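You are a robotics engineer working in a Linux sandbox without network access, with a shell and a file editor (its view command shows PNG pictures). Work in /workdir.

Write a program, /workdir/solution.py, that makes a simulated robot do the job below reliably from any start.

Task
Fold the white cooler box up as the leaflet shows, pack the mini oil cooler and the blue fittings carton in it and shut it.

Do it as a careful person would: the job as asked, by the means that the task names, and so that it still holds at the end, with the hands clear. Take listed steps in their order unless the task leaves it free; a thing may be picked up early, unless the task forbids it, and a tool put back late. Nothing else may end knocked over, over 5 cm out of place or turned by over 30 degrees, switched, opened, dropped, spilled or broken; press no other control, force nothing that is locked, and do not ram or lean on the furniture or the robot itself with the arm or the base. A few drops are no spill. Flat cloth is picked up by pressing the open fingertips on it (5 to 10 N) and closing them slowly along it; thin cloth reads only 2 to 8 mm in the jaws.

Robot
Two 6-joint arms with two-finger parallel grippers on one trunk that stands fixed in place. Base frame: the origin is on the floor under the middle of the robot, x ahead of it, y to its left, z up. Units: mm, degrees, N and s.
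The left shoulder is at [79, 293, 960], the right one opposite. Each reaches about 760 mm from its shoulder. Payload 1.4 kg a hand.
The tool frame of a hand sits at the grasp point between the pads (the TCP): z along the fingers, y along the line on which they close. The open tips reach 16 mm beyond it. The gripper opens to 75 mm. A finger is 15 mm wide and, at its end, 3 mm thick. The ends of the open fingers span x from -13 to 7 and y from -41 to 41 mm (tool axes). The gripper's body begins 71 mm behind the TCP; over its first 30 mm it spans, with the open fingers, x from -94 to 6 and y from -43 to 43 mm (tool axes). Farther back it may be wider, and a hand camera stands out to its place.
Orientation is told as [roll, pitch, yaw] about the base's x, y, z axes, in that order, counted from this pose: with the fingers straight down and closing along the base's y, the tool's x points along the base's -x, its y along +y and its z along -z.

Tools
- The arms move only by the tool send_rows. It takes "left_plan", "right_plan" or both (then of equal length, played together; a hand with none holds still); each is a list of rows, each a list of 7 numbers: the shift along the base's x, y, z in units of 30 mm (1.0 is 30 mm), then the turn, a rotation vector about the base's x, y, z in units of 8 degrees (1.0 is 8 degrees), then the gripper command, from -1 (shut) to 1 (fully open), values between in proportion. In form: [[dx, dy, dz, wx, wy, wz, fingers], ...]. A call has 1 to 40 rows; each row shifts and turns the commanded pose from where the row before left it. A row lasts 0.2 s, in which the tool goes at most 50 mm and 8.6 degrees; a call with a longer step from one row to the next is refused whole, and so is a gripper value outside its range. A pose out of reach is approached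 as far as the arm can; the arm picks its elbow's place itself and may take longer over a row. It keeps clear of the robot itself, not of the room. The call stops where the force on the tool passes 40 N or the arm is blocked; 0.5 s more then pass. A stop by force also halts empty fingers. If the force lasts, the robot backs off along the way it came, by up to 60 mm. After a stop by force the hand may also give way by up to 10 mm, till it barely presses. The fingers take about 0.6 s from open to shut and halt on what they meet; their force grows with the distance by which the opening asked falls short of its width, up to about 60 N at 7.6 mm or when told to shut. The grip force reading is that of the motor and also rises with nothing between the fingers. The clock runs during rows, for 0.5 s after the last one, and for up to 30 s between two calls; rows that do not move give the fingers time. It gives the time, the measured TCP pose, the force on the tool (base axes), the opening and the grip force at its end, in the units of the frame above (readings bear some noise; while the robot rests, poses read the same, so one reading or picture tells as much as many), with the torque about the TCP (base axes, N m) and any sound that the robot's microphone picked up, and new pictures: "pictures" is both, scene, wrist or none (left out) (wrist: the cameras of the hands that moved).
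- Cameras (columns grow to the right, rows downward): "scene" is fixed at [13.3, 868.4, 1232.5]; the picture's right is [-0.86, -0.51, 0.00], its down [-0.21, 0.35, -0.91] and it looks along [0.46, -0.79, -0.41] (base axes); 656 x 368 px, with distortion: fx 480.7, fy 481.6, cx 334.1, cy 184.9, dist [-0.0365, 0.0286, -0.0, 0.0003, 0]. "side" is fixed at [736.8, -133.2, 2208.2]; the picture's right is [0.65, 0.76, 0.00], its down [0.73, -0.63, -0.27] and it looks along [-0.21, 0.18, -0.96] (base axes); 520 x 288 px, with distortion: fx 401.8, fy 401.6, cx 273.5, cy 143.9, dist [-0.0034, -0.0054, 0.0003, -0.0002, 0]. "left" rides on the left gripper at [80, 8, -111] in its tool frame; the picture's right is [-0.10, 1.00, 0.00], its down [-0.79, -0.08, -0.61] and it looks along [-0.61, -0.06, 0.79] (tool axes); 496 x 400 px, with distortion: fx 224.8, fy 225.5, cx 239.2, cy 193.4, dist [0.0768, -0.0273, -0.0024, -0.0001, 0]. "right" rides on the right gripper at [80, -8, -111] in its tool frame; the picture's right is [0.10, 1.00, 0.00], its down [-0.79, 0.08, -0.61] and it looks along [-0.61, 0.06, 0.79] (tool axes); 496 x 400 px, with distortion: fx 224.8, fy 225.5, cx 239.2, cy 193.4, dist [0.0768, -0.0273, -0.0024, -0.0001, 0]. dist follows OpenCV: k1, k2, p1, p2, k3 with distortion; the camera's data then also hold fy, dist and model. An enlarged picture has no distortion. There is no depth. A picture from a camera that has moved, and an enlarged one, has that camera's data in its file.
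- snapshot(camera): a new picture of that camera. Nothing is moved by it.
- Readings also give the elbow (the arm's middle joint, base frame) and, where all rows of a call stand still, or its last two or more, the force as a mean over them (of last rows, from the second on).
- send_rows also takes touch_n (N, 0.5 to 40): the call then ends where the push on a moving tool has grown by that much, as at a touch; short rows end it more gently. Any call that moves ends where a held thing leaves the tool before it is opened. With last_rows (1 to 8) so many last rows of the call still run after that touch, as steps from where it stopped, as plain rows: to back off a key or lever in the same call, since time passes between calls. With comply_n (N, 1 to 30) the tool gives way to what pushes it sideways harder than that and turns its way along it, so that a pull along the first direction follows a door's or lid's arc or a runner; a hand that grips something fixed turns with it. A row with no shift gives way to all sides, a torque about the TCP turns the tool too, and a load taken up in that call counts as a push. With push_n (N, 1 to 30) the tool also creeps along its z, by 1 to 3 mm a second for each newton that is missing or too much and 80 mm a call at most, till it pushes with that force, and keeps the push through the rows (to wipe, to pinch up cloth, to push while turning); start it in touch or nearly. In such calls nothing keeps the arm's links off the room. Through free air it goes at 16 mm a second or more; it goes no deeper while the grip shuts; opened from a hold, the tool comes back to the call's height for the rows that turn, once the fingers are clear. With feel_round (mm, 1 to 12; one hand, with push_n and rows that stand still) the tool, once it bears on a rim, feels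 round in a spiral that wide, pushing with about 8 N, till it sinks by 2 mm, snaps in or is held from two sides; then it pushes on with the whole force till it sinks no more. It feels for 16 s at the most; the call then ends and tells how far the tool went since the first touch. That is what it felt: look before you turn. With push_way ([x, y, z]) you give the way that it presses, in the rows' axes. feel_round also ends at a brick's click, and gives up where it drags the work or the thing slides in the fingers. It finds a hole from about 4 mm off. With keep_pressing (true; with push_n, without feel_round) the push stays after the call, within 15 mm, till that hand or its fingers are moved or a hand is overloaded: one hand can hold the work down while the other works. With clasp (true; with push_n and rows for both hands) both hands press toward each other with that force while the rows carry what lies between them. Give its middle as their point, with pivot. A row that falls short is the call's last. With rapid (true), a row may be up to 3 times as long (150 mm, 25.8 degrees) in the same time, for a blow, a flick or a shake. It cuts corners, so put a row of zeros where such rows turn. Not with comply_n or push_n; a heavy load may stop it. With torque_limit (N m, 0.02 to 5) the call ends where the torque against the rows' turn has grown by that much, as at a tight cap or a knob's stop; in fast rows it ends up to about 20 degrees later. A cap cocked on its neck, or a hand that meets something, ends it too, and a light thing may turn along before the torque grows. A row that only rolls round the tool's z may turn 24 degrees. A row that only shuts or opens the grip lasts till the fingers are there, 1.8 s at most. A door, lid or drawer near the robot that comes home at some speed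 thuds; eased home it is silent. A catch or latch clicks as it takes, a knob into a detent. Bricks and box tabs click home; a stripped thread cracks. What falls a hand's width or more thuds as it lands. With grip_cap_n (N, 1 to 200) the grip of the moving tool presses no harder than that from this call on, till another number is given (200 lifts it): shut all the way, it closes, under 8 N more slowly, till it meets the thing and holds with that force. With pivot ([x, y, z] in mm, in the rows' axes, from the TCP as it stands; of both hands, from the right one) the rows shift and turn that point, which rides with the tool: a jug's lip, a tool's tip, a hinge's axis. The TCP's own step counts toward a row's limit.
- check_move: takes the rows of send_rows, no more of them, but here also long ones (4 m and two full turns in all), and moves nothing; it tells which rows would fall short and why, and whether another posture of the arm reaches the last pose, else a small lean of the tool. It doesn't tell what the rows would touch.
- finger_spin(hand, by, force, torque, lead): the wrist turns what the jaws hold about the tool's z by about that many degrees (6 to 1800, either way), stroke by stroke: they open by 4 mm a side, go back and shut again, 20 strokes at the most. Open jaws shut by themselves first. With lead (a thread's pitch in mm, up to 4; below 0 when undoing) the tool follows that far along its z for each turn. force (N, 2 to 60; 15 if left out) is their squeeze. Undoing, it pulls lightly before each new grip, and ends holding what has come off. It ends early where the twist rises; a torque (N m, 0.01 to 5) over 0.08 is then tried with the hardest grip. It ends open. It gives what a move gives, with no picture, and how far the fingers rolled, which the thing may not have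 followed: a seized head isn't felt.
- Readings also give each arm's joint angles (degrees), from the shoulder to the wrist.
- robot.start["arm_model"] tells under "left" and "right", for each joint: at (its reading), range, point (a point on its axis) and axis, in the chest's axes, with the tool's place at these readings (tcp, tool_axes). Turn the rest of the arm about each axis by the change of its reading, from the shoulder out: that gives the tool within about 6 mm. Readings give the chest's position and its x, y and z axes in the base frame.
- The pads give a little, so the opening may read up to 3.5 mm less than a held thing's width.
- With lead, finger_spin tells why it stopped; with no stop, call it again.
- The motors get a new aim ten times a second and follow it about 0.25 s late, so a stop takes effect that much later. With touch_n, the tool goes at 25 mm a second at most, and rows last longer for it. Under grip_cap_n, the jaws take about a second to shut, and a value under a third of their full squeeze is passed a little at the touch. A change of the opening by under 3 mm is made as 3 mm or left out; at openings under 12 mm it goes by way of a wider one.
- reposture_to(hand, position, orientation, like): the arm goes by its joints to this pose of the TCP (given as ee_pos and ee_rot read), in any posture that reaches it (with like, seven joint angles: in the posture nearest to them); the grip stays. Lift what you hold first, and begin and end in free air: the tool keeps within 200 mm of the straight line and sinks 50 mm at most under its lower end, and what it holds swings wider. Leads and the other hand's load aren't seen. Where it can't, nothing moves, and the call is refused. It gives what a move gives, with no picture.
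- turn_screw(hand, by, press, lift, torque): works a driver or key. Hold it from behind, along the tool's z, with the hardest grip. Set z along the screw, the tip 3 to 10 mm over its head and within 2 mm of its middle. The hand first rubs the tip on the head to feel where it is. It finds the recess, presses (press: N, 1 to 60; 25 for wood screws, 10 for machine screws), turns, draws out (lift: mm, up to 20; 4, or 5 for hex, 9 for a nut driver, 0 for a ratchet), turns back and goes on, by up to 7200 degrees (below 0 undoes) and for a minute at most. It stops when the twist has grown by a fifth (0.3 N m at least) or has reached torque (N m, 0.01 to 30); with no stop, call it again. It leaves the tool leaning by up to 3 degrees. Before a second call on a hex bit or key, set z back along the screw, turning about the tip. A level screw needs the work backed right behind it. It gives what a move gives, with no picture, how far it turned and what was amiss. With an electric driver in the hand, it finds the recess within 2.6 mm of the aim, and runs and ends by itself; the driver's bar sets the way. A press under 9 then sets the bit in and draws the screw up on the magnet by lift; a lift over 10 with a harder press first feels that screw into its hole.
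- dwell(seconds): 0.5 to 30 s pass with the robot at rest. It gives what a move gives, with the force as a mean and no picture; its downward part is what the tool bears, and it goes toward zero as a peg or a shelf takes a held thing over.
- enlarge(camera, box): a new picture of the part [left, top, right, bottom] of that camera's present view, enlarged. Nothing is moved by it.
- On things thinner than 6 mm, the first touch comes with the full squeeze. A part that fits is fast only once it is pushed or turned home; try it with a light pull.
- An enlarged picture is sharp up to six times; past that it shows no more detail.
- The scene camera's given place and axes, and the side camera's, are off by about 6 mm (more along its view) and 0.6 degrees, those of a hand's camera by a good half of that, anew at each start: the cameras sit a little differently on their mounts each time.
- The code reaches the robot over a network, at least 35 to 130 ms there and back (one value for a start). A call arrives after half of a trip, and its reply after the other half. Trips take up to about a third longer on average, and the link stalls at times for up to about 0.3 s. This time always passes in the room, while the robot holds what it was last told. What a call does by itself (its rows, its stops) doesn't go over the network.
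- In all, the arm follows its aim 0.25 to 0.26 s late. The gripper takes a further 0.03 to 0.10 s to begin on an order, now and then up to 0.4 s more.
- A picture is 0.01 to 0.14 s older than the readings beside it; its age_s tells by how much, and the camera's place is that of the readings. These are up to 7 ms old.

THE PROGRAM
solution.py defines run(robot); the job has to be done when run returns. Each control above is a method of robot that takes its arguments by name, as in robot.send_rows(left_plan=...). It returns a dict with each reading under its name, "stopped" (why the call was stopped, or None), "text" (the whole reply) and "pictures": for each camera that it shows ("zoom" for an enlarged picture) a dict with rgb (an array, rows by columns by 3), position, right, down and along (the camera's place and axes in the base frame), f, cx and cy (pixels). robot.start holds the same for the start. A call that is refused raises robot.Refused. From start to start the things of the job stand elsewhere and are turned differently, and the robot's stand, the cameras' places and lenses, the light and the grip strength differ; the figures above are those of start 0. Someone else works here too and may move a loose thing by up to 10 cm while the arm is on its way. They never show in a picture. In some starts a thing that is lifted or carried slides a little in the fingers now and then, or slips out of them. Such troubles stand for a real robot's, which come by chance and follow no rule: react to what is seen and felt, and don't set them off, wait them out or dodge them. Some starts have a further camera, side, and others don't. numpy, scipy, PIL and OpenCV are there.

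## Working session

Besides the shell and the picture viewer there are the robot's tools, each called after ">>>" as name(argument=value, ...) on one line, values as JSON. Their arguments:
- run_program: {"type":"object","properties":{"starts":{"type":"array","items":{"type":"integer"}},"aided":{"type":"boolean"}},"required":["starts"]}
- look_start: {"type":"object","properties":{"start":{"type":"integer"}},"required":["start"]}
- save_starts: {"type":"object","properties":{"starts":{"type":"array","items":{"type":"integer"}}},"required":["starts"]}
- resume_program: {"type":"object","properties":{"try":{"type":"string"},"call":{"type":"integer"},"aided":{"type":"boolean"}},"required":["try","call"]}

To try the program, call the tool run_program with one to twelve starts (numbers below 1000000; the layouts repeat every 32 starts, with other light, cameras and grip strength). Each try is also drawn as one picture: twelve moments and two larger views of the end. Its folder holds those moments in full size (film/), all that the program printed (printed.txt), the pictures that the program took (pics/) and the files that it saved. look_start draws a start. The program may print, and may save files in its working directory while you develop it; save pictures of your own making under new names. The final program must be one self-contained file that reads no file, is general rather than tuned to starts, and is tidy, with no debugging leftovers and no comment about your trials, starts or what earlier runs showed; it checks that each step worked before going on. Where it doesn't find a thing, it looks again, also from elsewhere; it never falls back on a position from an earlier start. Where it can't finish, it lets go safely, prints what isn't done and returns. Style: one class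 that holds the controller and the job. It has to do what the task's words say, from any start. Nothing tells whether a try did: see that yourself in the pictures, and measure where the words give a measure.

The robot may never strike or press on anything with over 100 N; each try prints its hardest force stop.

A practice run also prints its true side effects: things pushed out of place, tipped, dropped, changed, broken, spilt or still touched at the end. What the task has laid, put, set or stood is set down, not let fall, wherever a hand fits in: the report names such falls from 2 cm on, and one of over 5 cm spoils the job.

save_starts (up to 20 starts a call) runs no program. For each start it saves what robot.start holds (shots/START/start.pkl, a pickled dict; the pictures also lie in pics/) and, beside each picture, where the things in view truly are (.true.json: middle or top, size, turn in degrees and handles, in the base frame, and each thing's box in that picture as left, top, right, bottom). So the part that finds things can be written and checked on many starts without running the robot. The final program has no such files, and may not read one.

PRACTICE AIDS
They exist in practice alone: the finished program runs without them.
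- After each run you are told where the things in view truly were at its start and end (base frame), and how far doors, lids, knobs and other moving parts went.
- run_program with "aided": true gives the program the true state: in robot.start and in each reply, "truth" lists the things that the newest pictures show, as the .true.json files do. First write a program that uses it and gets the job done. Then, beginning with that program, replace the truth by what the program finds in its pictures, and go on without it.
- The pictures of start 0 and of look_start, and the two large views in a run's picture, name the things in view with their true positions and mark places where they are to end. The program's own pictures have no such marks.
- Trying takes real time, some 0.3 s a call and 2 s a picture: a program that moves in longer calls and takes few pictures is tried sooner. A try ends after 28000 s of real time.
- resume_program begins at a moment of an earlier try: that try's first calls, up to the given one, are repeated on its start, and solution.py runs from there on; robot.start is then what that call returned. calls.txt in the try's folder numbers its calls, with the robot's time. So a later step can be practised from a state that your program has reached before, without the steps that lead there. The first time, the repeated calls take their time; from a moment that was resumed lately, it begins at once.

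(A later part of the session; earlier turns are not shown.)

```bash
cd /workdir; cat src/g_steps.py
```

```text
    # ---- The steps. Each has a maker of keys, whose arguments span the postures to choose from: the place along
    # a crease, the fingers' tilt along it, and which way round the hand is (spin).

    def crease_line(s,name,along=0):
        point,out,axis=crease(name); return at(s.box,point+axis*along),s.box_way(*out),s.box_way(*axis)
    def nip_keys(s,name,along,tilt,spin,top):
        """One fingertip presses beside a crease, the other's pad takes the lying flap by its edge and swings it up."""
        point,out,axis=s.crease_line(name,along*spin); inset,press=6,22; wide=flap_length(name)+inset+7
        def key(angle,width,press=0,side=0,outer=0,up=0,**more):
            cos,sin=cos_sin(angle); R=axes(out*sin-UP*cos+axis*tan(tilt),spin*axis)
            contact=np.array([corner(R,-UP)[0],-np.sign(R[:,1]@out)*(width/2+1.5+np.clip(angle/5,-1.5,1.5)),16])
            return Key(pose(point-out*inset+UP*(up+1.5),R,contact),-press*UP-side*out,width,contact,moment=-axis*outer*width/1000,**more)
        grip=partial(key,width=wide-9,press=press,side=press*.22,shut=True,firm=True)
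        return [key(-3,wide,up=12),key(-3,wide,1.5,rows=4),key(-3,wide,press,outer=6,rows=3),grip(-3,outer=4,rows=6),grip(top/2,outer=-4),grip(top,outer=-4),
                key(top,wide+5,press,rows=2),key(top-15,wide+8,rows=2),key(0,wide+8,up=35)]
    def nips(s,name):
        along,top=({26:0},{42:0,34:6}) if name=='WT' else(spread(.05,SPAN[name]),{50:0,42:3,34:6}); options=variants(s.nip_keys,name,along=along,tilt=spread(.4,7),spin=EITHER,top=top)
        return options,[n for n in HINGE if name in chain(n) or name=='WT' and n in('RF','LF')]
    def nip(s,name):
        hand,keys=s.begin(*s.nips(name)); s.expect(**{name:20})
        if name=='WT': s.expect(spread=5,IW=max(6,s.folds['IW']))
        s.move(hand,*keys[1:3]); s.move(hand,*keys[3:6],grip_cap_n=11.5 if name=='WT' else 13); s.call('dwell',seconds=3); s.move(hand,*keys[6:],grip_cap_n=200)
    def pinch_keys(s,name,along,tilt,spin,skew):
        """The keys that take a flap by its faces, and a maker of further ones that hold it at an angle to the table."""
        point,out,axis=crease(name); point=point+axis*along; out,axis=s.box_way(*out),s.box_way(*axis); length=flap_length(name)
        hinge=lambda front:at(s.box@panel(name,{**s.folds,'FW':front}),point); start=sum(s.folds[n] for n in chain('IW' if name=='WT' else name)); first=max(start+skew*(start<50),40)
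        headroom=hinge(s.folds['FW'])[2]+length*cos_sin(start)[1]-TABLE-6; depth=min(length*.75-13.7,headroom/cos_sin(first)[1]); cos,sin=cos_sin(first-start)
        def key(angle,width=3,force=ZERO,back=0,off=0,lag=0,front=s.folds['FW'],**more):
            c,n=cos_sin(angle); flap=out*c+UP*n; fingers=-rot(-axis*lag)@flap; R=axes(fingers+axis*tan(tilt),spin*axis); contact=corner(R,fingers)*(1,0,1)
            return Key(pose(hinge(front)+flap*(length*cos-depth+back)+(UP*c-out*n)*off,R,contact),force,width,contact,shut=width==3,**more)
        return [key(first,22,back=depth+6,off=6.5-length*sin),key(first,22,off=6.5-length*sin,rows=4),key(first,rows=5)],first,key
    def turn_keys(s,name,**posture):
        """A flap is bent beyond the angle that it is to keep."""
        entry,first,key=s.pinch_keys(name,**posture); over=OVERBEND[name]; rest=.64*over-5; far=min(over,142); last=min(over,154); press=-3*UP
        return [*entry,*(key(angle,force=press) for angle in np.linspace(first,far-4,3)[1:]),key(last,force=-PRESS[name]*UP,lag=last-far,rows=5),
                key(far-8,force=press,rows=3),key(rest,force=press),key(rest,20,rows=2),key(rest,20,back=30)]
    def pinches(s,make,name,**more):
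        options=variants(make,name,along=spread(.05,SPAN[name]),tilt=spread(.2,12,22,30,37),spin=EITHER,skew={15:0,28:2.6},**more)
        return options,[n for n in HINGE if name in chain(n) or n in chain(name)]
    def turns(s,name): return s.pinches(s.turn_keys,name)
    def turn(s,name):
        hand,keys=s.begin(*s.turns(name)); over=OVERBEND[name]; s.expect(**{name:.64*over-7}); s.move(hand,keys[1]); s.move(hand,*keys[2:5],grip_cap_n=50)
        if s.width(hand)<1: raise Trouble('the flap is not in the fingers')
        s.move(hand,keys[5],grip_cap_n=50 if over<150 else 14); s.expect(spread=10,**{ear:-10 for ear in HINGE if HINGE[ear][0]==name})
        s.call('dwell',seconds=HOLD[name]); s.move(hand,keys[6],grip_cap_n=14)
        if s.width(hand)>4.4: raise Trouble('the fingers have caught on more than the flap')
        s.move(hand,keys[7]); s.move(hand,*keys[8:],grip_cap_n=200)
    def hoist_keys(s,name,top,**posture):
        """The front wall is drawn up by the inner wall."""
        entry,first,key=s.pinch_keys(name,**posture); start,ahead=s.folds['FW'],s.folds['WT']+s.folds['IW']; rest=.62*top-7
        def up(front):
            cos,sin=cos_sin(front); return key(max(first,front+ahead+3),force=s.box_way(0,sin,cos)*3.5,front=front,rows=3)
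        return [*entry,*map(up,np.linspace(start,top,4)[1:]),key(rest+ahead,front=rest,rows=3),key(rest+ahead,20,front=rest,rows=2),key(rest+ahead,20,back=32,front=rest)]
    def base_pins(s,swept): return partial(s.pins_on,[(0,30),(40,30),(-40,30),(0,10)],22,swept)
    def hoists(s): return *s.pinches(s.hoist_keys,'WT',top={88:0,75:4}),s.base_pins([cloud({'FW':88,'WT':25},['IW'])])
    def hoist(s):
        hand,keys=s.begin(*s.hoists()); s.expect(FW=45); s.move(hand,keys[1]); s.move(hand,*keys[2:6],grip_cap_n=50)
        if s.width(hand)<1: raise Trouble('the flap is not in the fingers')
        s.call('dwell',seconds=3); s.move(hand,*keys[6:],grip_cap_n=40)
    def ear_keys(s,name,tilt,spin,gain,over):
        """An ear is gripped from above and turned in."""
        side,(x,y),(_,out)=HINGE[name]; way=np.sign(x); start,stands=s.folds[name],s.folds[side]
        def key(angle,width,place=None,upright=90,depth=15,**more):
            frame=lambda angle:s.box@panel(name,{side:upright,name:angle}); R=frame(angle)[:3,:3]@axes((-way,tan(tilt)*out,0),(0,spin*out,0))
            return Key(pose(at(frame(angle if place is None else place),(way*(134.4-depth),y+out*(31+4*(spin>0)),0)),R),width=width,**more)
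        first=start+gain; rest=.57*over-2; back=max(rest,first); grip=partial(key,width=3,shut=True)
        return [key(first,30,start,stands,-14),key(first,30,start,stands,rows=3),grip(first,rows=5),*map(grip,np.linspace(first,over,6)[1:]),
                grip((over+back)/2),grip(back,force=-2.5*UP,rows=5),key(back,20,rest,rows=2),key(back,20,rest,depth=-16)]
    def ears(s,name):
        overs={152:0,**{over:40-over*.1 for over in(120,95,70) if over>s.folds[name]*1.75+40}}
        spots=[(0,0),(50,0),(-50,0),(0,185),(0,-94),(50,185),(-50,185),(0,94),(0,265)]; swept=[cloud({**s.folds,name:angle},[name]) for angle in(45,90,150)]
        return variants(s.ear_keys,name,tilt=spread(.2,12,24),spin=EITHER,gain={0:0,28:4},over=overs),HINGE,partial(s.pins_on,spots,12,swept)
    def ear(s,name):
        hand,keys=s.begin(*s.ears(name)); s.expect(**{name:85})
        s.move(hand,keys[1]); s.move(hand,*keys[2:8],grip_cap_n=30); s.call('dwell',seconds=4); s.move(hand,*keys[8:],grip_cap_n=200)
    def roll_keys(s,along,tilt,spin):
        """One fingertip pushes the inner wall up, over and down, with the other behind the front wall; then they grip the double wall and rock."""
        _,out,axis=s.crease_line('FW'); front,inner=s.folds['FW'],s.folds['WT']+s.folds['IW']
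        def key(point,lean,width,force,rows):
            R=s.slant(lean,tilt,spin); contact=(corner(R,-UP)[0],-np.sign(R[:,1]@out)*(width/2+1.5),16)
            return Key(pose(point,R,contact),force,width,contact,rows)
        def push(wall,flap,force,lean=38,width=37,y=-145,back=0,rows=3):
            bend=s.folds['IW']+1.5*force; T=s.box@panel('IW',{'FW':max(wall,front),'WT':max(flap,inner)-bend,'IW':bend})
            return key(at(T,(along,y,-1.5-back)),lean,width,T[:3,2]*force,rows)
        def astride(y,z,lean,press,inward): return key(s.on_box(along,y,z),lean,(y+77)/cos_sin(lean)[0],-press*UP-inward*out,4)
        def rock(angle,z,up): return shut.but(T=about(s.on_box(along,-73,z),-axis*angle)@shut.T,force=up*UP-3*out,rows=3)
        shut=astride(-61,22,0,4,2).but(shut=True,rows=6); loose=rock(-4,30,-3); free=loose.slack(shut=False,width=32,rows=4)
        over=[push(0,0,0,y=-168,back=16),push(0,0,0,back=9,rows=2),push(front+6,inner+2,.6,rows=2),push(front/2+47,inner+7,1.5,rows=2),push(89,inner+12,2.3,rows=2),
              push(89,58,6,34),push(74,50,.6),push(89,60,2,34),
              astride(-49,54,24,6.5,-.5),astride(-47,45,15,8,-1.5),astride(-46,36,10,11,-1.5),astride(-47,24,4,11,0)]
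        above=free.but(T=shift(UP*55)@free.T,rows=4)
        return [*(over if inner<150 else[above,free]),shut,rock(7,19,2),rock(0,19,-2),rock(-6,30,-8),rock(-12,30,-8),loose,free,above]
    def rolls(s):
        swept=[cloud({**s.folds,'FW':90,'WT':0,'IW':angle},['FW','IW']) for angle in(60,90)]
        return variants(s.roll_keys,along=spread(.05,20),tilt=spread(.15,12,25),spin=EITHER),HINGE,s.base_pins(swept)
    def press_over(s,hand,keys):
        """Brings the inner wall down. The ears may prop it up; they spring back if it is eased off."""
        def reaches(*keys):
            for key in keys:
                with suppress(Slipped): s.move(hand,key)
            return at(s.true_pose(hand),key.contact)[2]<at(key.T,key.contact)[2]+8
        down=reaches(*keys[1:6],*keys[8:11]) or any(reaches(*keys[6:11]) for _ in range(3))
        if not(down and reaches(keys[11])): raise Trouble('the inner wall does not go down')
    def roll(s):
        hand,keys=s.begin(*s.rolls()); s.outcomes=[*UNROLLED,{name:s.folds[name] for name in chain('IW')},LOCKED]; s.expect(spread=7,FW=50,WT=38,IW=10)
        if len(keys)>10: s.press_over(hand,keys[:-8])
        else: s.move(hand,keys[1])
        s.move(hand,keys[-8],grip_cap_n=40)
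        if not 6<s.width(hand)<30: raise Trouble('the wall is not in the fingers')
        for _ in range(3):
            if s.width(hand)>12: s.move(hand,*keys[-7:-5],grip_cap_n=50)
        for key in keys[-5:-3]:
            if s.clicks<2: s.move(hand,key,grip_cap_n=40)
        s.move(hand,keys[-3]); s.move(hand,*keys[-2:],grip_cap_n=200)
    def seat_keys(s,along,tilt,spin):
        """The shut fingertips press on the wall top, which drives the tabs home."""
        return touch_down(pressing(s.on_box(along,-67,48),s.slant(0,tilt,spin),-26*UP))
    def seats(s): return variants(s.seat_keys,along=spread(.05,30),tilt=spread(.15,12,25),spin=EITHER),HINGE
    def seat(s):
        hand,keys=s.begin(*s.seats()); s.move(hand,*keys[1:]); s.call('dwell',seconds=1)
    def carry_keys(s,goal,side,along,tilt,spin):
        """The box is dragged by one of its standing sides."""
        way=HINGE[side][2][0]; T=panel(side,s.folds); R=T[:3,:3]@axes((-way,tan(tilt),0),(0,spin,0))
        def key(t,width,depth=18,**more): return Key(between(s.box,goal,t)@pose(at(T,(way*(136.5-depth),along,0)),R),width=width,**more)
        return [key(0,26,-14),key(0,26,rows=3),key(0,3,rows=5,shut=True),*(key(t,3,force=-1.5*UP,shut=True,rows=2) for t in(.25,.5,.75,1)),key(1,22,rows=2),key(1,22,-14)]
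    def carries(s,goal):
        return variants(s.carry_keys,goal,side={'RS':0,'LS':0},along={20:0,0:1,-25:2},tilt=spread(.1,15,30),spin=EITHER),HINGE
    def carry(s,goal):
        hand,keys=s.begin(*s.carries(goal)); s.move(hand,keys[1]); s.expect(goal)
        s.move(hand,*keys[2:7],grip_cap_n=30); s.settle(hand,3,1); s.move(hand,*keys[7:],grip_cap_n=200)
    def slides(s,hand,goal,press=12.5):
        """For each spot of the flat blank by which a hand can slide it to a goal: (cost, spot, keys, spheres)."""
        obstacles=s.obstacles()
        for spot in whole([(115,0),(115,-95),(115,92),(105,195),(50,-145),(45,267),(55,94)]):
            if abs(spot[0])>110 and s.folds['RS' if spot[0]>0 else 'LS']>5: continue
            points=np.array([at(between(s.box,goal,t),(*spot,1.5)) for t in np.linspace(0,1,5)])
            for lean in(12,24,36,48):
                keys=[pressing(point,leaning(hand,point,lean,-45*SIDE[hand]),press*(.56*way/(norm(way)+.7)-UP),rows=3) for point,way in zip(points,np.gradient(points,axis=0))]
                room=s.room(hand,keys,obstacles)
                if room: yield lean+8*s.tried[hand,spot],spot,keys,room[0]; break
    def slide_plan(s,goal):
        best=(np.inf,)
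        for pair in itertools.product(*(s.slides(hand,goal) for hand in HANDS)):
            costs,spots,keys,taken=zip(*pair); span=norm(np.subtract(*spots)); distance=min(map(gap,*taken)); cost=sum(costs)-min(span,300)*.3+max(0,30-distance)
            if span>180 and distance>0 and cost<best[0]: best=(cost,spots,dict(zip(HANDS,keys)))
        if len(best)==1: raise NoRoom
        return best[1:]
    def slide(s,goal):
        """Both hands press on the flat blank and slide it."""
        def both(keys,step=30): s.play({hand:s.rows(hand,keys(hand),step) for hand in HANDS})
        spots,keys=s.slide_plan(goal); s.tried.update(zip(HANDS,spots)); was=s.box; s.rise(); s.goto({h:s.hover(h,keys[h][0]) for h in HANDS}); s.check(*HANDS)
        if apart(s.box,was)[0]>14: raise Trouble('the blank has moved')
        down=keys['left'][0].force[2]*UP; count=1+int(max(apart(path[0].T,path[-1].T)[0] for path in keys.values())/35); s.expect(goal)
        both(lambda h:touch_down(keys[h][0].but(force=down))); both(lambda h:[keys[h][0].but(rows=2)]+[key.but(rows=count) for key in keys[h][1:]],99)
        both(lambda h:[s.key[h].but(T=s.true_pose(h),force=down,rows=2)],99)
    def shift_keys(s,name,goal,tilt,spin,end,play):
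        """One of the goods is taken by its long sides and set down at a goal, either way round."""
        start,width=s.goods[name],SIZE[name][1]; goal=goal@TF(rot(UP*end),ZERO); grasp=pose(UP*9,axes((tan(tilt),0,-1),(spin,0,0)))
        def key(T,z,width,**more): return Key(shift(UP*z)@T@grasp,width=width,**more)
        hold=partial(key,width=width,shut=True)
        return [key(start,36 if play>10 else 23,width+play),key(start,0,width+play,rows=4),hold(start,0,rows=5),hold(start,70,rows=3),hold(goal,70),hold(goal,54),
                hold(goal,4,rows=5),hold(goal,0,force=-2*UP,rows=3),key(goal,0,width+6,rows=2),key(goal,50,width+6,rows=4)]
    def shifts(s,name,goal):
        return variants(s.shift_keys,name,goal,tilt=spread(.2,12,24,36),spin=EITHER,end={0:0,180:0},play={10:0,7:5} if s.boxed(name) else{24:0,10:15}),[name,*filter(s.packed,SIZE)]
    def shift(s,name,goal):
        hand,keys=s.begin(*s.shifts(name,goal),goods=[name]); s.missing.add(name); s.move(hand,keys[1]); s.move(hand,keys[2],grip_cap_n=25)
        if not 20<s.width(hand)<SIZE[name][1]+5: raise Trouble('the %s is not in the fingers'%name)
        s.load=hand; s.move(hand,keys[3]); s.goto({hand:keys[4]}); s.goods[name]=goal; s.move(hand,keys[5]); s.settle(hand)
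        s.move(hand,*keys[6:8]); s.load=None; s.move(hand,*keys[8:],grip_cap_n=200)
    def drag_keys(s,name,way,along,lean,roll):
        """A fingertip presses on one of the goods and draws it along the table."""
        start=at(s.goods[name],(along*SIZE[name][0],0,26)); R=leaning('right',start,lean,roll); down=pressing(start,R,-12*UP); pull=down.force+7*unit(way)
        return [*touch_down(down),down.but(force=pull,rows=2),pressing(start+way,R,pull,rows=10),pressing(start+way,R,down.force,rows=3)]
    def drag(s,name,way):
        options=variants(s.drag_keys,name,way,along=spread(12,.3),lean={15:0,28:1,40:3,50:6},roll=spread(.02,45,90))
        pins=s.wall_pins if s.folds['BW']>5 else partial(s.pins_on,[(0,185),(50,185),(-50,185),(0,94)],18,[])
        hand,keys=s.begin(options,[name],pins if s.boxed(name) else None,[name]); s.missing.add(name); s.move(hand,*keys[1:]); s.goods[name]=shift(way)@s.goods[name]
        s.move(hand,keys[-1].but(T=s.true_pose(hand),rows=2))
    def lift_keys(s,name,along,tilt,spin,share):
        """The lid is raised by one of its standing flaps; the hand turns by a share of the lid's angle."""
        point,out,axis=crease(name); start,top=s.folds['BW'],68; frame=lambda angle:s.box@panel(name,{**s.folds,'BW':angle}); R=frame(start)[:3,:3]@axes(-out+axis*tan(tilt),spin*axis)
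        def key(angle,width,depth=16,pull=0,**more):
            cos,sin=cos_sin(angle)
            return Key(pose(at(frame(angle),point+out*(36.5-depth)+axis*along),rot(s.box_way(share*(angle-start),0,0))@R),s.box_way(0,-sin,cos)*pull,width,**more)
        grip=partial(key,width=3,shut=True); rest=.6*top-8
        return [key(start,26,-14),key(start,26,rows=3),grip(start,rows=5),*(grip(angle,pull=2,rows=2) for angle in np.linspace(start,top,5)[1:]),
                grip(rest,rows=3),key(rest,22,rows=2),key(rest,22,-14)]
    def lifts(s):
        options=variants(s.lift_keys,'TK',along=spread(.05,35),tilt=spread(.15,15,30),spin=EITHER,share={.72:0})
        for name,way in(('RW',1),('LW',-1)): options+=variants(s.lift_keys,name,along={0:0},tilt={0:0,-15*way:1.5},spin=EITHER,share={.15:.7,.4:2})
        spots=[at(inv(s.box)@s.goods[name],(x*SIZE[name][0],0,26)) for x in(0,.25,-.25) for name in SIZE]
        return options,HINGE,partial(s.pins_on,spots,16,[cloud({**s.folds,'BW':70},['LID','TK','RW','LW'])])
    def lift(s):
        hand,keys=s.begin(*s.lifts()); s.expect(BW=26); s.move(hand,keys[1]); s.move(hand,*keys[2:7],grip_cap_n=20); s.call('dwell',seconds=3); s.move(hand,*keys[7:],grip_cap_n=200)
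    def slant(s,lean,tilt,spin):
        """Tool axes that close across the box, with the fingers leaning towards its back."""
        cos,sin=cos_sin(lean); return axes(s.box_way(tan(tilt),sin,-cos),s.box_way(spin,0,0))
    def wall_pins(s,hand):
        """The ways for a hand to press on the front wall, from the best on."""
        def make(along,tilt,lean,spin): return [pressing(s.on_box(along,-68.5,47),s.slant(lean,tilt,spin),s.box_way(0,4,-15))]
        options=variants(make,along=spread(.1,25),tilt=spread(.15,15,28),lean={40:0,30:3},spin=EITHER)
        return [(cost,make()[0],taken) for cost,_,_,make,taken in s.postures(options,HINGE,[hand])]
    def push_keys(s,along,tilt,spin,lean):
        """The shut fingers go under the lid's end and push it up and over."""
        start=s.folds['BW']+s.folds['LID']; cos,sin=cos_sin(lean); R=axes(s.box_way(tan(tilt),-sin,-cos),s.box_way(0,1,0))@rot(UP*spin)
        def key(angle,force,back=0,up=0,rows=2):
            wall=min(90,angle-s.folds['LID']*ramp(angle,150,start)); T=s.box@panel('LID',{'BW':wall,'LID':angle-wall})
            if angle<90-lean:
                way=s.box_way(0,-cos,sin); contact=leading(R,way,25)-25*UP; point=at(T,(along,250,0)); force=s.box_way(0,-force,0)/cos_sin(angle)[1]
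            else:
                way=T[:3,2]; contact=corner(R,way); point=at(T,(along,np.interp(angle,(70,105),(226,200)),-1.5)); force=way*force
            return Key(pose(point-way*back+UP*up,R,contact),force,0,contact,rows)
        return [key(start,0,45,24),key(start,0,10,rows=3),*(key(angle,1.6 if angle<95 else 2.5) for angle in np.linspace(start+4,150,8))]
    def pushes(s):
        return variants(s.push_keys,along=spread(.1,30),tilt=spread(.15,15,30),spin={90:0,-90:0,180:0},lean={32:0,40:2.4}),HINGE,s.wall_pins
    def tuck_keys(s,along,tilt,spin):
        """One fingertip bends the tuck flap and draws it down behind the front wall; the other keeps the lid down and presses it home."""
        rest,radius=s.folds['TK'],24
        def span(outer,inner,force,on_lid=False,**more):
            _,y,z=(inner-outer)@s.box[:3,:3]; width=np.hypot(y,z)-1.5; R=s.slant(np.degrees(np.arctan2(z,y)),tilt,spin); side=np.sign(R[:,1]@(inner-outer))
            contact=np.array([corner(R,-UP)[0],side*(width/2+1.5 if on_lid else -width/2),16])
            return Key(pose(inner if on_lid else outer,R,contact),force,width,contact,**more)
        def bend(angle,flap,play=None,up=0,**more):
            wall=90 if play is None else 87; folds={'BW':wall,'LID':angle-wall,'TK':flap}; T=s.box@panel('TK',folds); cos,sin=cos_sin(flap)
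            normal=120*ramp(flap,rest,98)/radius; force=T[:3,2]*normal+T[:3,1]*(230-normal*(radius+133*cos))/133/sin; outer=at(T,(along,249.7+radius,-1.5))+UP*up
            return span(outer,outer+s.box_way(0,46,36) if play is None else at(s.box@panel('LID',folds),(along,206,-1.5-play)),force*(up==0),**more)
        def home(angle,y,z,press,up=0,**more):
            return span(s.on_box(along,y,z+up),at(s.box@panel('LID',{'BW':89,'LID':angle-89}),(along,206,-1.5))+UP*up,-press*UP,True,**more)
        return [bend(150,rest,up=25),bend(150,rest,up=8),bend(152,rest+8,rows=4),bend(153,80,8,rows=6),bend(154,93,4,rows=3),bend(157,104,2,rows=3),bend(163,107,1,rows=3),
                bend(170,103,0,rows=4),home(173,-67,56,3,rows=4),home(180.5,-72,54,5,rows=4),home(180.5,-72,54,11,rows=3),home(180.5,-72,54,0,45,rows=8)]
    def tucks(s): return variants(s.tuck_keys,along=spread(.1,20),tilt=spread(.15,12,24),spin=EITHER),[*HINGE,*SIZE]
    def stop_keys(s,along,tilt,spin):
        """The shut fingers stand on the table behind the back wall."""
        def key(y,z,press=0,rows=1): return pressing(s.on_box(along,y,z),s.slant(-32,tilt,spin),-press*UP,rows=rows)
        return [key(92,120),key(92,80),key(88,5,rows=2),key(75,3,rows=3),key(75,-1.5,2,2),key(75,-1.5,16,3)]
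    def stops(s): return variants(s.stop_keys,along=spread(.1,20),tilt=spread(.15,15,28),spin=EITHER),[*HINGE,*SIZE]
    def shut(s):
        """One hand pushes the lid over, hands it on to the other and then backs the box while that one tucks it in."""
        pusher,keys=s.begin(*s.pushes()); tucker=OTHER[pusher]; s.outcomes=[*SPRUNG,AJAR,SHUT]
        s.move(pusher,*keys[1:]); s.expect(spread=5,BW=90,LID=60)
        tuck,stop=s.choose(*s.tucks(),hands=[tucker])[1],s.choose(*s.stops(),hands=[pusher])[1]; pin=s.pins.pop(tucker).slack(rows=2)
        s.move(tucker,pin,pin.but(T=pin.T@shift((0,0,-75)),rows=3),tuck()[0])
        if not s.look(tucker,search=(0,0))[0].found or s.folds['LID']<45: raise Trouble('the lid did not come over')
        s.move(tucker,tuck()[1]); s.settle(tucker); s.move(tucker,tuck()[2]); behind=stop()
        s.move(pusher,keys[-1].slack(T=shift(UP*25)@keys[-1].T,rows=4),*behind[:3]); s.settle(pusher); s.move(pusher,*behind[3:])
        keys=tuck(); s.move(tucker,keys[3]); s.expect(spread=6,BW=86,LID=67,TK=76); was=s.box; s.look(tucker,search=(0,0)); keys=[key.but(T=s.box@inv(was)@key.T,rows=key.rows) for key in keys]
        for key in keys[4:7]: s.move(tucker,key); s.settle(tucker,1.5,3)
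        s.move(tucker,*keys[7:9]); s.move(pusher,behind[4].slack(rows=2),*behind[2::-1]); s.goto({pusher:Key(PARK[pusher])})
        s.move(tucker,*keys[9:11]); s.call('dwell',seconds=8); s.move(tucker,keys[11])
```

```bash
cd /workdir; cat src/h_job.py
```

```text
    # ---- Keeping track

    def look(s,*hands,search=(120,40)):
        """Takes a picture with each of these hands; gives the pictures, each of which tells whether it shows the box."""
        views=[s.picture(hand) for hand in hands]
        for view in views: view.found=s.fit(view,*search)
        return views
    def lookouts(s):
        """Takes the open hands to one lookout after another."""
        for poses in LOOKOUTS: s.rise(); s.goto({h:s.hover(h,Key(poses[h],width=75)) for h in HANDS}); yield
    def survey(s):
        """Finds the blank, the goods and the free part of the table."""
        views,unfitted=[],HANDS
        for _ in s.lookouts():
            unfitted=[hand for hand in unfitted if not s.fit_fingers(hand)]
            for hand in HANDS: views+=s.look(hand,search=(120,40) if any(view.found for view in views) else(280,180))
        if not any(view.found for view in views): raise Unfinished('find the blank')
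        for view in views: view.eye=s.eye(view,s.state)
        for name in SIZE:
            if not s.spot(name,views,380): raise Unfinished('find the '+name)
        s.chart(views)
    def check(s,*hands,goods=()):
        """Makes sure that the box, or else these goods, are still to be seen near where they were."""
        views=s.look(*hands,search=(0,0) if goods else(120,40))
        if not(all(s.spot(name,views,12) or s.spot(name,views,120) for name in goods) if goods else any(view.found for view in views)):
            s.missing.update(goods); raise Trouble('something is not where it was')
    def review(s):
        """Looks, from the lookouts too if need be, until it is known where things are and how the flaps stand."""
        s.rise(); found=False
        if s.outcomes: next(s.lookouts()); s.decide([s.picture(hand) for hand in HANDS],s.outcomes); s.outcomes=[]
        for i,_ in enumerate(itertools.chain([None],s.lookouts())):
            views=s.look(*(h for h in HANDS if i or norm((s.key[h].T-PARK[h])[:2,3])>5)); found|=any(view.found for view in views)
            s.missing={name for name in s.missing if not(s.spot(name,views,15) or s.spot(name,views,380 if i else 120))}
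            if found and not s.missing and not s.unsure(): return
        if s.missing or not found: raise Unfinished('find the '+(min(s.missing) if found else 'box'))
    def until(s,what,done,step,places=None,tries=8):
        """Repeats a step until what it is for is seen to be done. Where it has no room, the box is brought to another place."""
        for _ in range(tries):
            if done(): return
            try: step()
            except NoRoom:
                if places: s.bring(places); continue
            except Trouble: s.let_go()
            s.review()
        if not done(): raise Unfinished(what)

    # ---- Making room

    def swept(s,*stops):
        """The cells of the chart that the box covers on its way through these poses."""
        parts=[cloud(s.folds,[name]) for name in PANELS]; poses=[between(a,b,t) for a,b in zip((s.box,*stops),stops) for t in np.linspace(0,1,7)]
        return footprint(*(at(T,part) for T in poses for part in parts))
    def in_the_way(s,name,area): return not s.boxed(name) and(grown(footprint(outline_of(name,s.goods[name])),4)&area).any()
    def route(s,places):
        """The best of these places for the box, the stops on a way there that keeps off the furniture, and the room that this takes."""
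        best=(np.inf,)
        for place,detour in itertools.product(places,((0,0,0),(-45,0,0),(-45,-45,0),(0,-45,0))):
            goal=lying(*place); stops=[shift(detour)@between(s.box,goal,.5)]*any(detour)+[goal]; area=s.swept(*stops)
            cost=np.dot(apart(s.box@MIDDLE,goal@MIDDLE),(1,3))+2*norm(detour)+400*s.tried[place]+150*sum(s.in_the_way(name,area) for name in SIZE)
            cost+=5*(grown(area,4)&s.blocked).sum()+50*(area&s.blocked).sum()
            if cost<best[0]: best=(cost,place,stops,area)
        return best
    def clearings(s,name,area):
        """Other places on the table for one of the goods, off an area of the chart, from the best on."""
        others=footprint(*(outline_of(n,T) for n,T in s.goods.items() if n!=name)); rated=[]
        free=~grown(area|s.blocked|others,6)&(CHART[...,:2]>s.edges+10).all(2); distance=cv2.distanceTransform(free.astype('u1'),cv2.DIST_L2,3)*CELL
        for x,y,yaw in itertools.product(range(300,660,20),range(-340,200,20),range(-60,120,30)):
            goal=lying(x,y,yaw,TABLE); cells=((at(goal,rim(rectangle(*SIZE[name][:2]),30))-CHART[0,0])/CELL).round().astype(int); room=distance[cells[:,0],cells[:,1]].min()
            reach=goal[:3,3]-SHOULDER['right']; way=apart(goal,s.goods[name])[0]
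            if room>0 and way>30: rated.append((.3*max(norm(reach[:2]),450)+.05*abs(reach@goal[:3,1])+.05*way-min(room,40),goal))
        return [goal for _,goal in sorted(rated,key=itemgetter(0))[:80:1+min(3,len(rated)//30)]]
    def park(s,name,*areas):
        """Puts one of the goods down off an area, or else brings it to where it is easier to take."""
        for area in(*areas,s.swept(s.box)):
            goals=s.clearings(name,area)
            for goal in goals:
                with suppress(NoRoom): return s.shift(name,goal)
        if not goals: raise NoRoom
        s.drag(name,90*unit((goals[0]-s.goods[name])[:3,3]))
    def advance(s,goal):
        """Takes the box as far towards a goal as one hold allows."""
        flat=s.is_flat(); parts=1+int(np.divide(apart(s.box@MIDDLE,goal@MIDDLE),(170,42)).max()) if flat else 1
        for more in(1,2,4):
            with suppress(NoRoom): return(s.slide if flat else s.carry)(between(s.box,goal,1/parts/more))
        raise NoRoom
    def is_flat(s): return max(s.folds['RS'],s.folds['LS'])<60
    def lies_at(s,goal): return np.less(apart(s.box@MIDDLE,goal@MIDDLE),(24,6) if s.is_flat() else(12,3.5)).all()
    def bring(s,places):
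        _,place,stops,area=s.route(places); s.tried[place]+=1
        for name in SIZE: s.until('move the %s aside'%name,lambda:not s.in_the_way(name,area),partial(s.park,name,area))
        for stop in stops: s.until('move the box',partial(s.lies_at,stop),partial(s.advance,stop),tries=9)

    # ---- The job

    def stand(s,name,least,places):
        s.until('fold the flap '+name,lambda:s.folds[name]>=least,lambda:s.nip(name) if s.folds[name]<15.5 else s.turn(name),places,tries=12)
    def fold_front(s):
        """The wall top has to give before the inner wall does: only then do the two spring down into the slots."""
        wall,inner=s.folds['FW'],s.folds['WT']+s.folds['IW']
        if wall<75: s.clicks=0
        if wall+inner<min(18,11+3*s.tried['hoist']): s.nip('WT')
        elif wall<30 and inner<50: s.tried['hoist']+=1; s.hoist()
        elif wall>80 and inner>165 and s.tried['seat']%3<2: s.tried['seat']+=1; s.seat()
        else: s.tried['seat']=0; s.roll()
    def pack(s,name):
        berth=s.box@BERTH[name]
        try: s.shift(name,berth)
        except NoRoom:
            if s.boxed(name): s.drag(name,(berth-s.goods[name])[:3,3]*(1,1,0))
            else: s.park(name)
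    def boxed(s,name): return s.folds['FW']>80 and(abs(at(inv(s.box),s.goods[name][:3,3])[:2])<(90,70)).all()
    def packed(s,name):
        """Whether one of the goods lies within the walls, with room for the lid's flaps round it."""
        outline=outline_of(name,inv(s.box)@s.goods[name])
        return s.folds['FW']>80 and(abs(outline[:,:2]-(0,3))<(80,56)).all()
    def pack_all(s):
        for name in SIZE: s.until('pack the '+name,partial(s.packed,name),partial(s.pack,name))
    def close(s):
        """The goods may have slid to where the lid's wings are to go, so they are looked at first."""
        s.missing.update(SIZE); s.review(); s.pack_all()
        if s.folds['BW']<15: s.lift()
        else: s.shut()
    def is_locked(s): return s.clicks>=2 and s.folds['FW']>75 and not s.outcomes
    def lid(s): return s.folds['BW']+s.folds['LID']
    def work(s):
        s.survey()
        for name in sorted(FOR_SIDE,key=lambda name:s.route(FOR_SIDE[name])[0]): s.bring(FOR_SIDE[name]); s.stand(name,78,FOR_SIDE[name])
        s.bring(FOR_FRONT)
        for name in('RF','LF','LB','RB'): s.until('fold the ear '+name,lambda:s.folds[name]>=70,partial(s.ear,name),FOR_FRONT)
        s.until('lock the front wall',s.is_locked,s.fold_front,FOR_FRONT,tries=12)
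        s.pack_all(); s.bring(FOR_WINGS)
        for name,least in(('RW',87),('LW',87),('TK',42)): s.stand(name,least,FOR_WINGS)
        s.bring(FOR_LID)
        s.until('shut the lid',lambda:s.lid()>150,s.close,FOR_LID)
        if s.lid()<174: raise Unfinished('keep the lid down')
def run(robot):
    job=Job(robot)
    try: job.work()
    except(Trouble,Unfinished,robot.Refused) as why: job.let_go(); print('Not done: could not',why)
```

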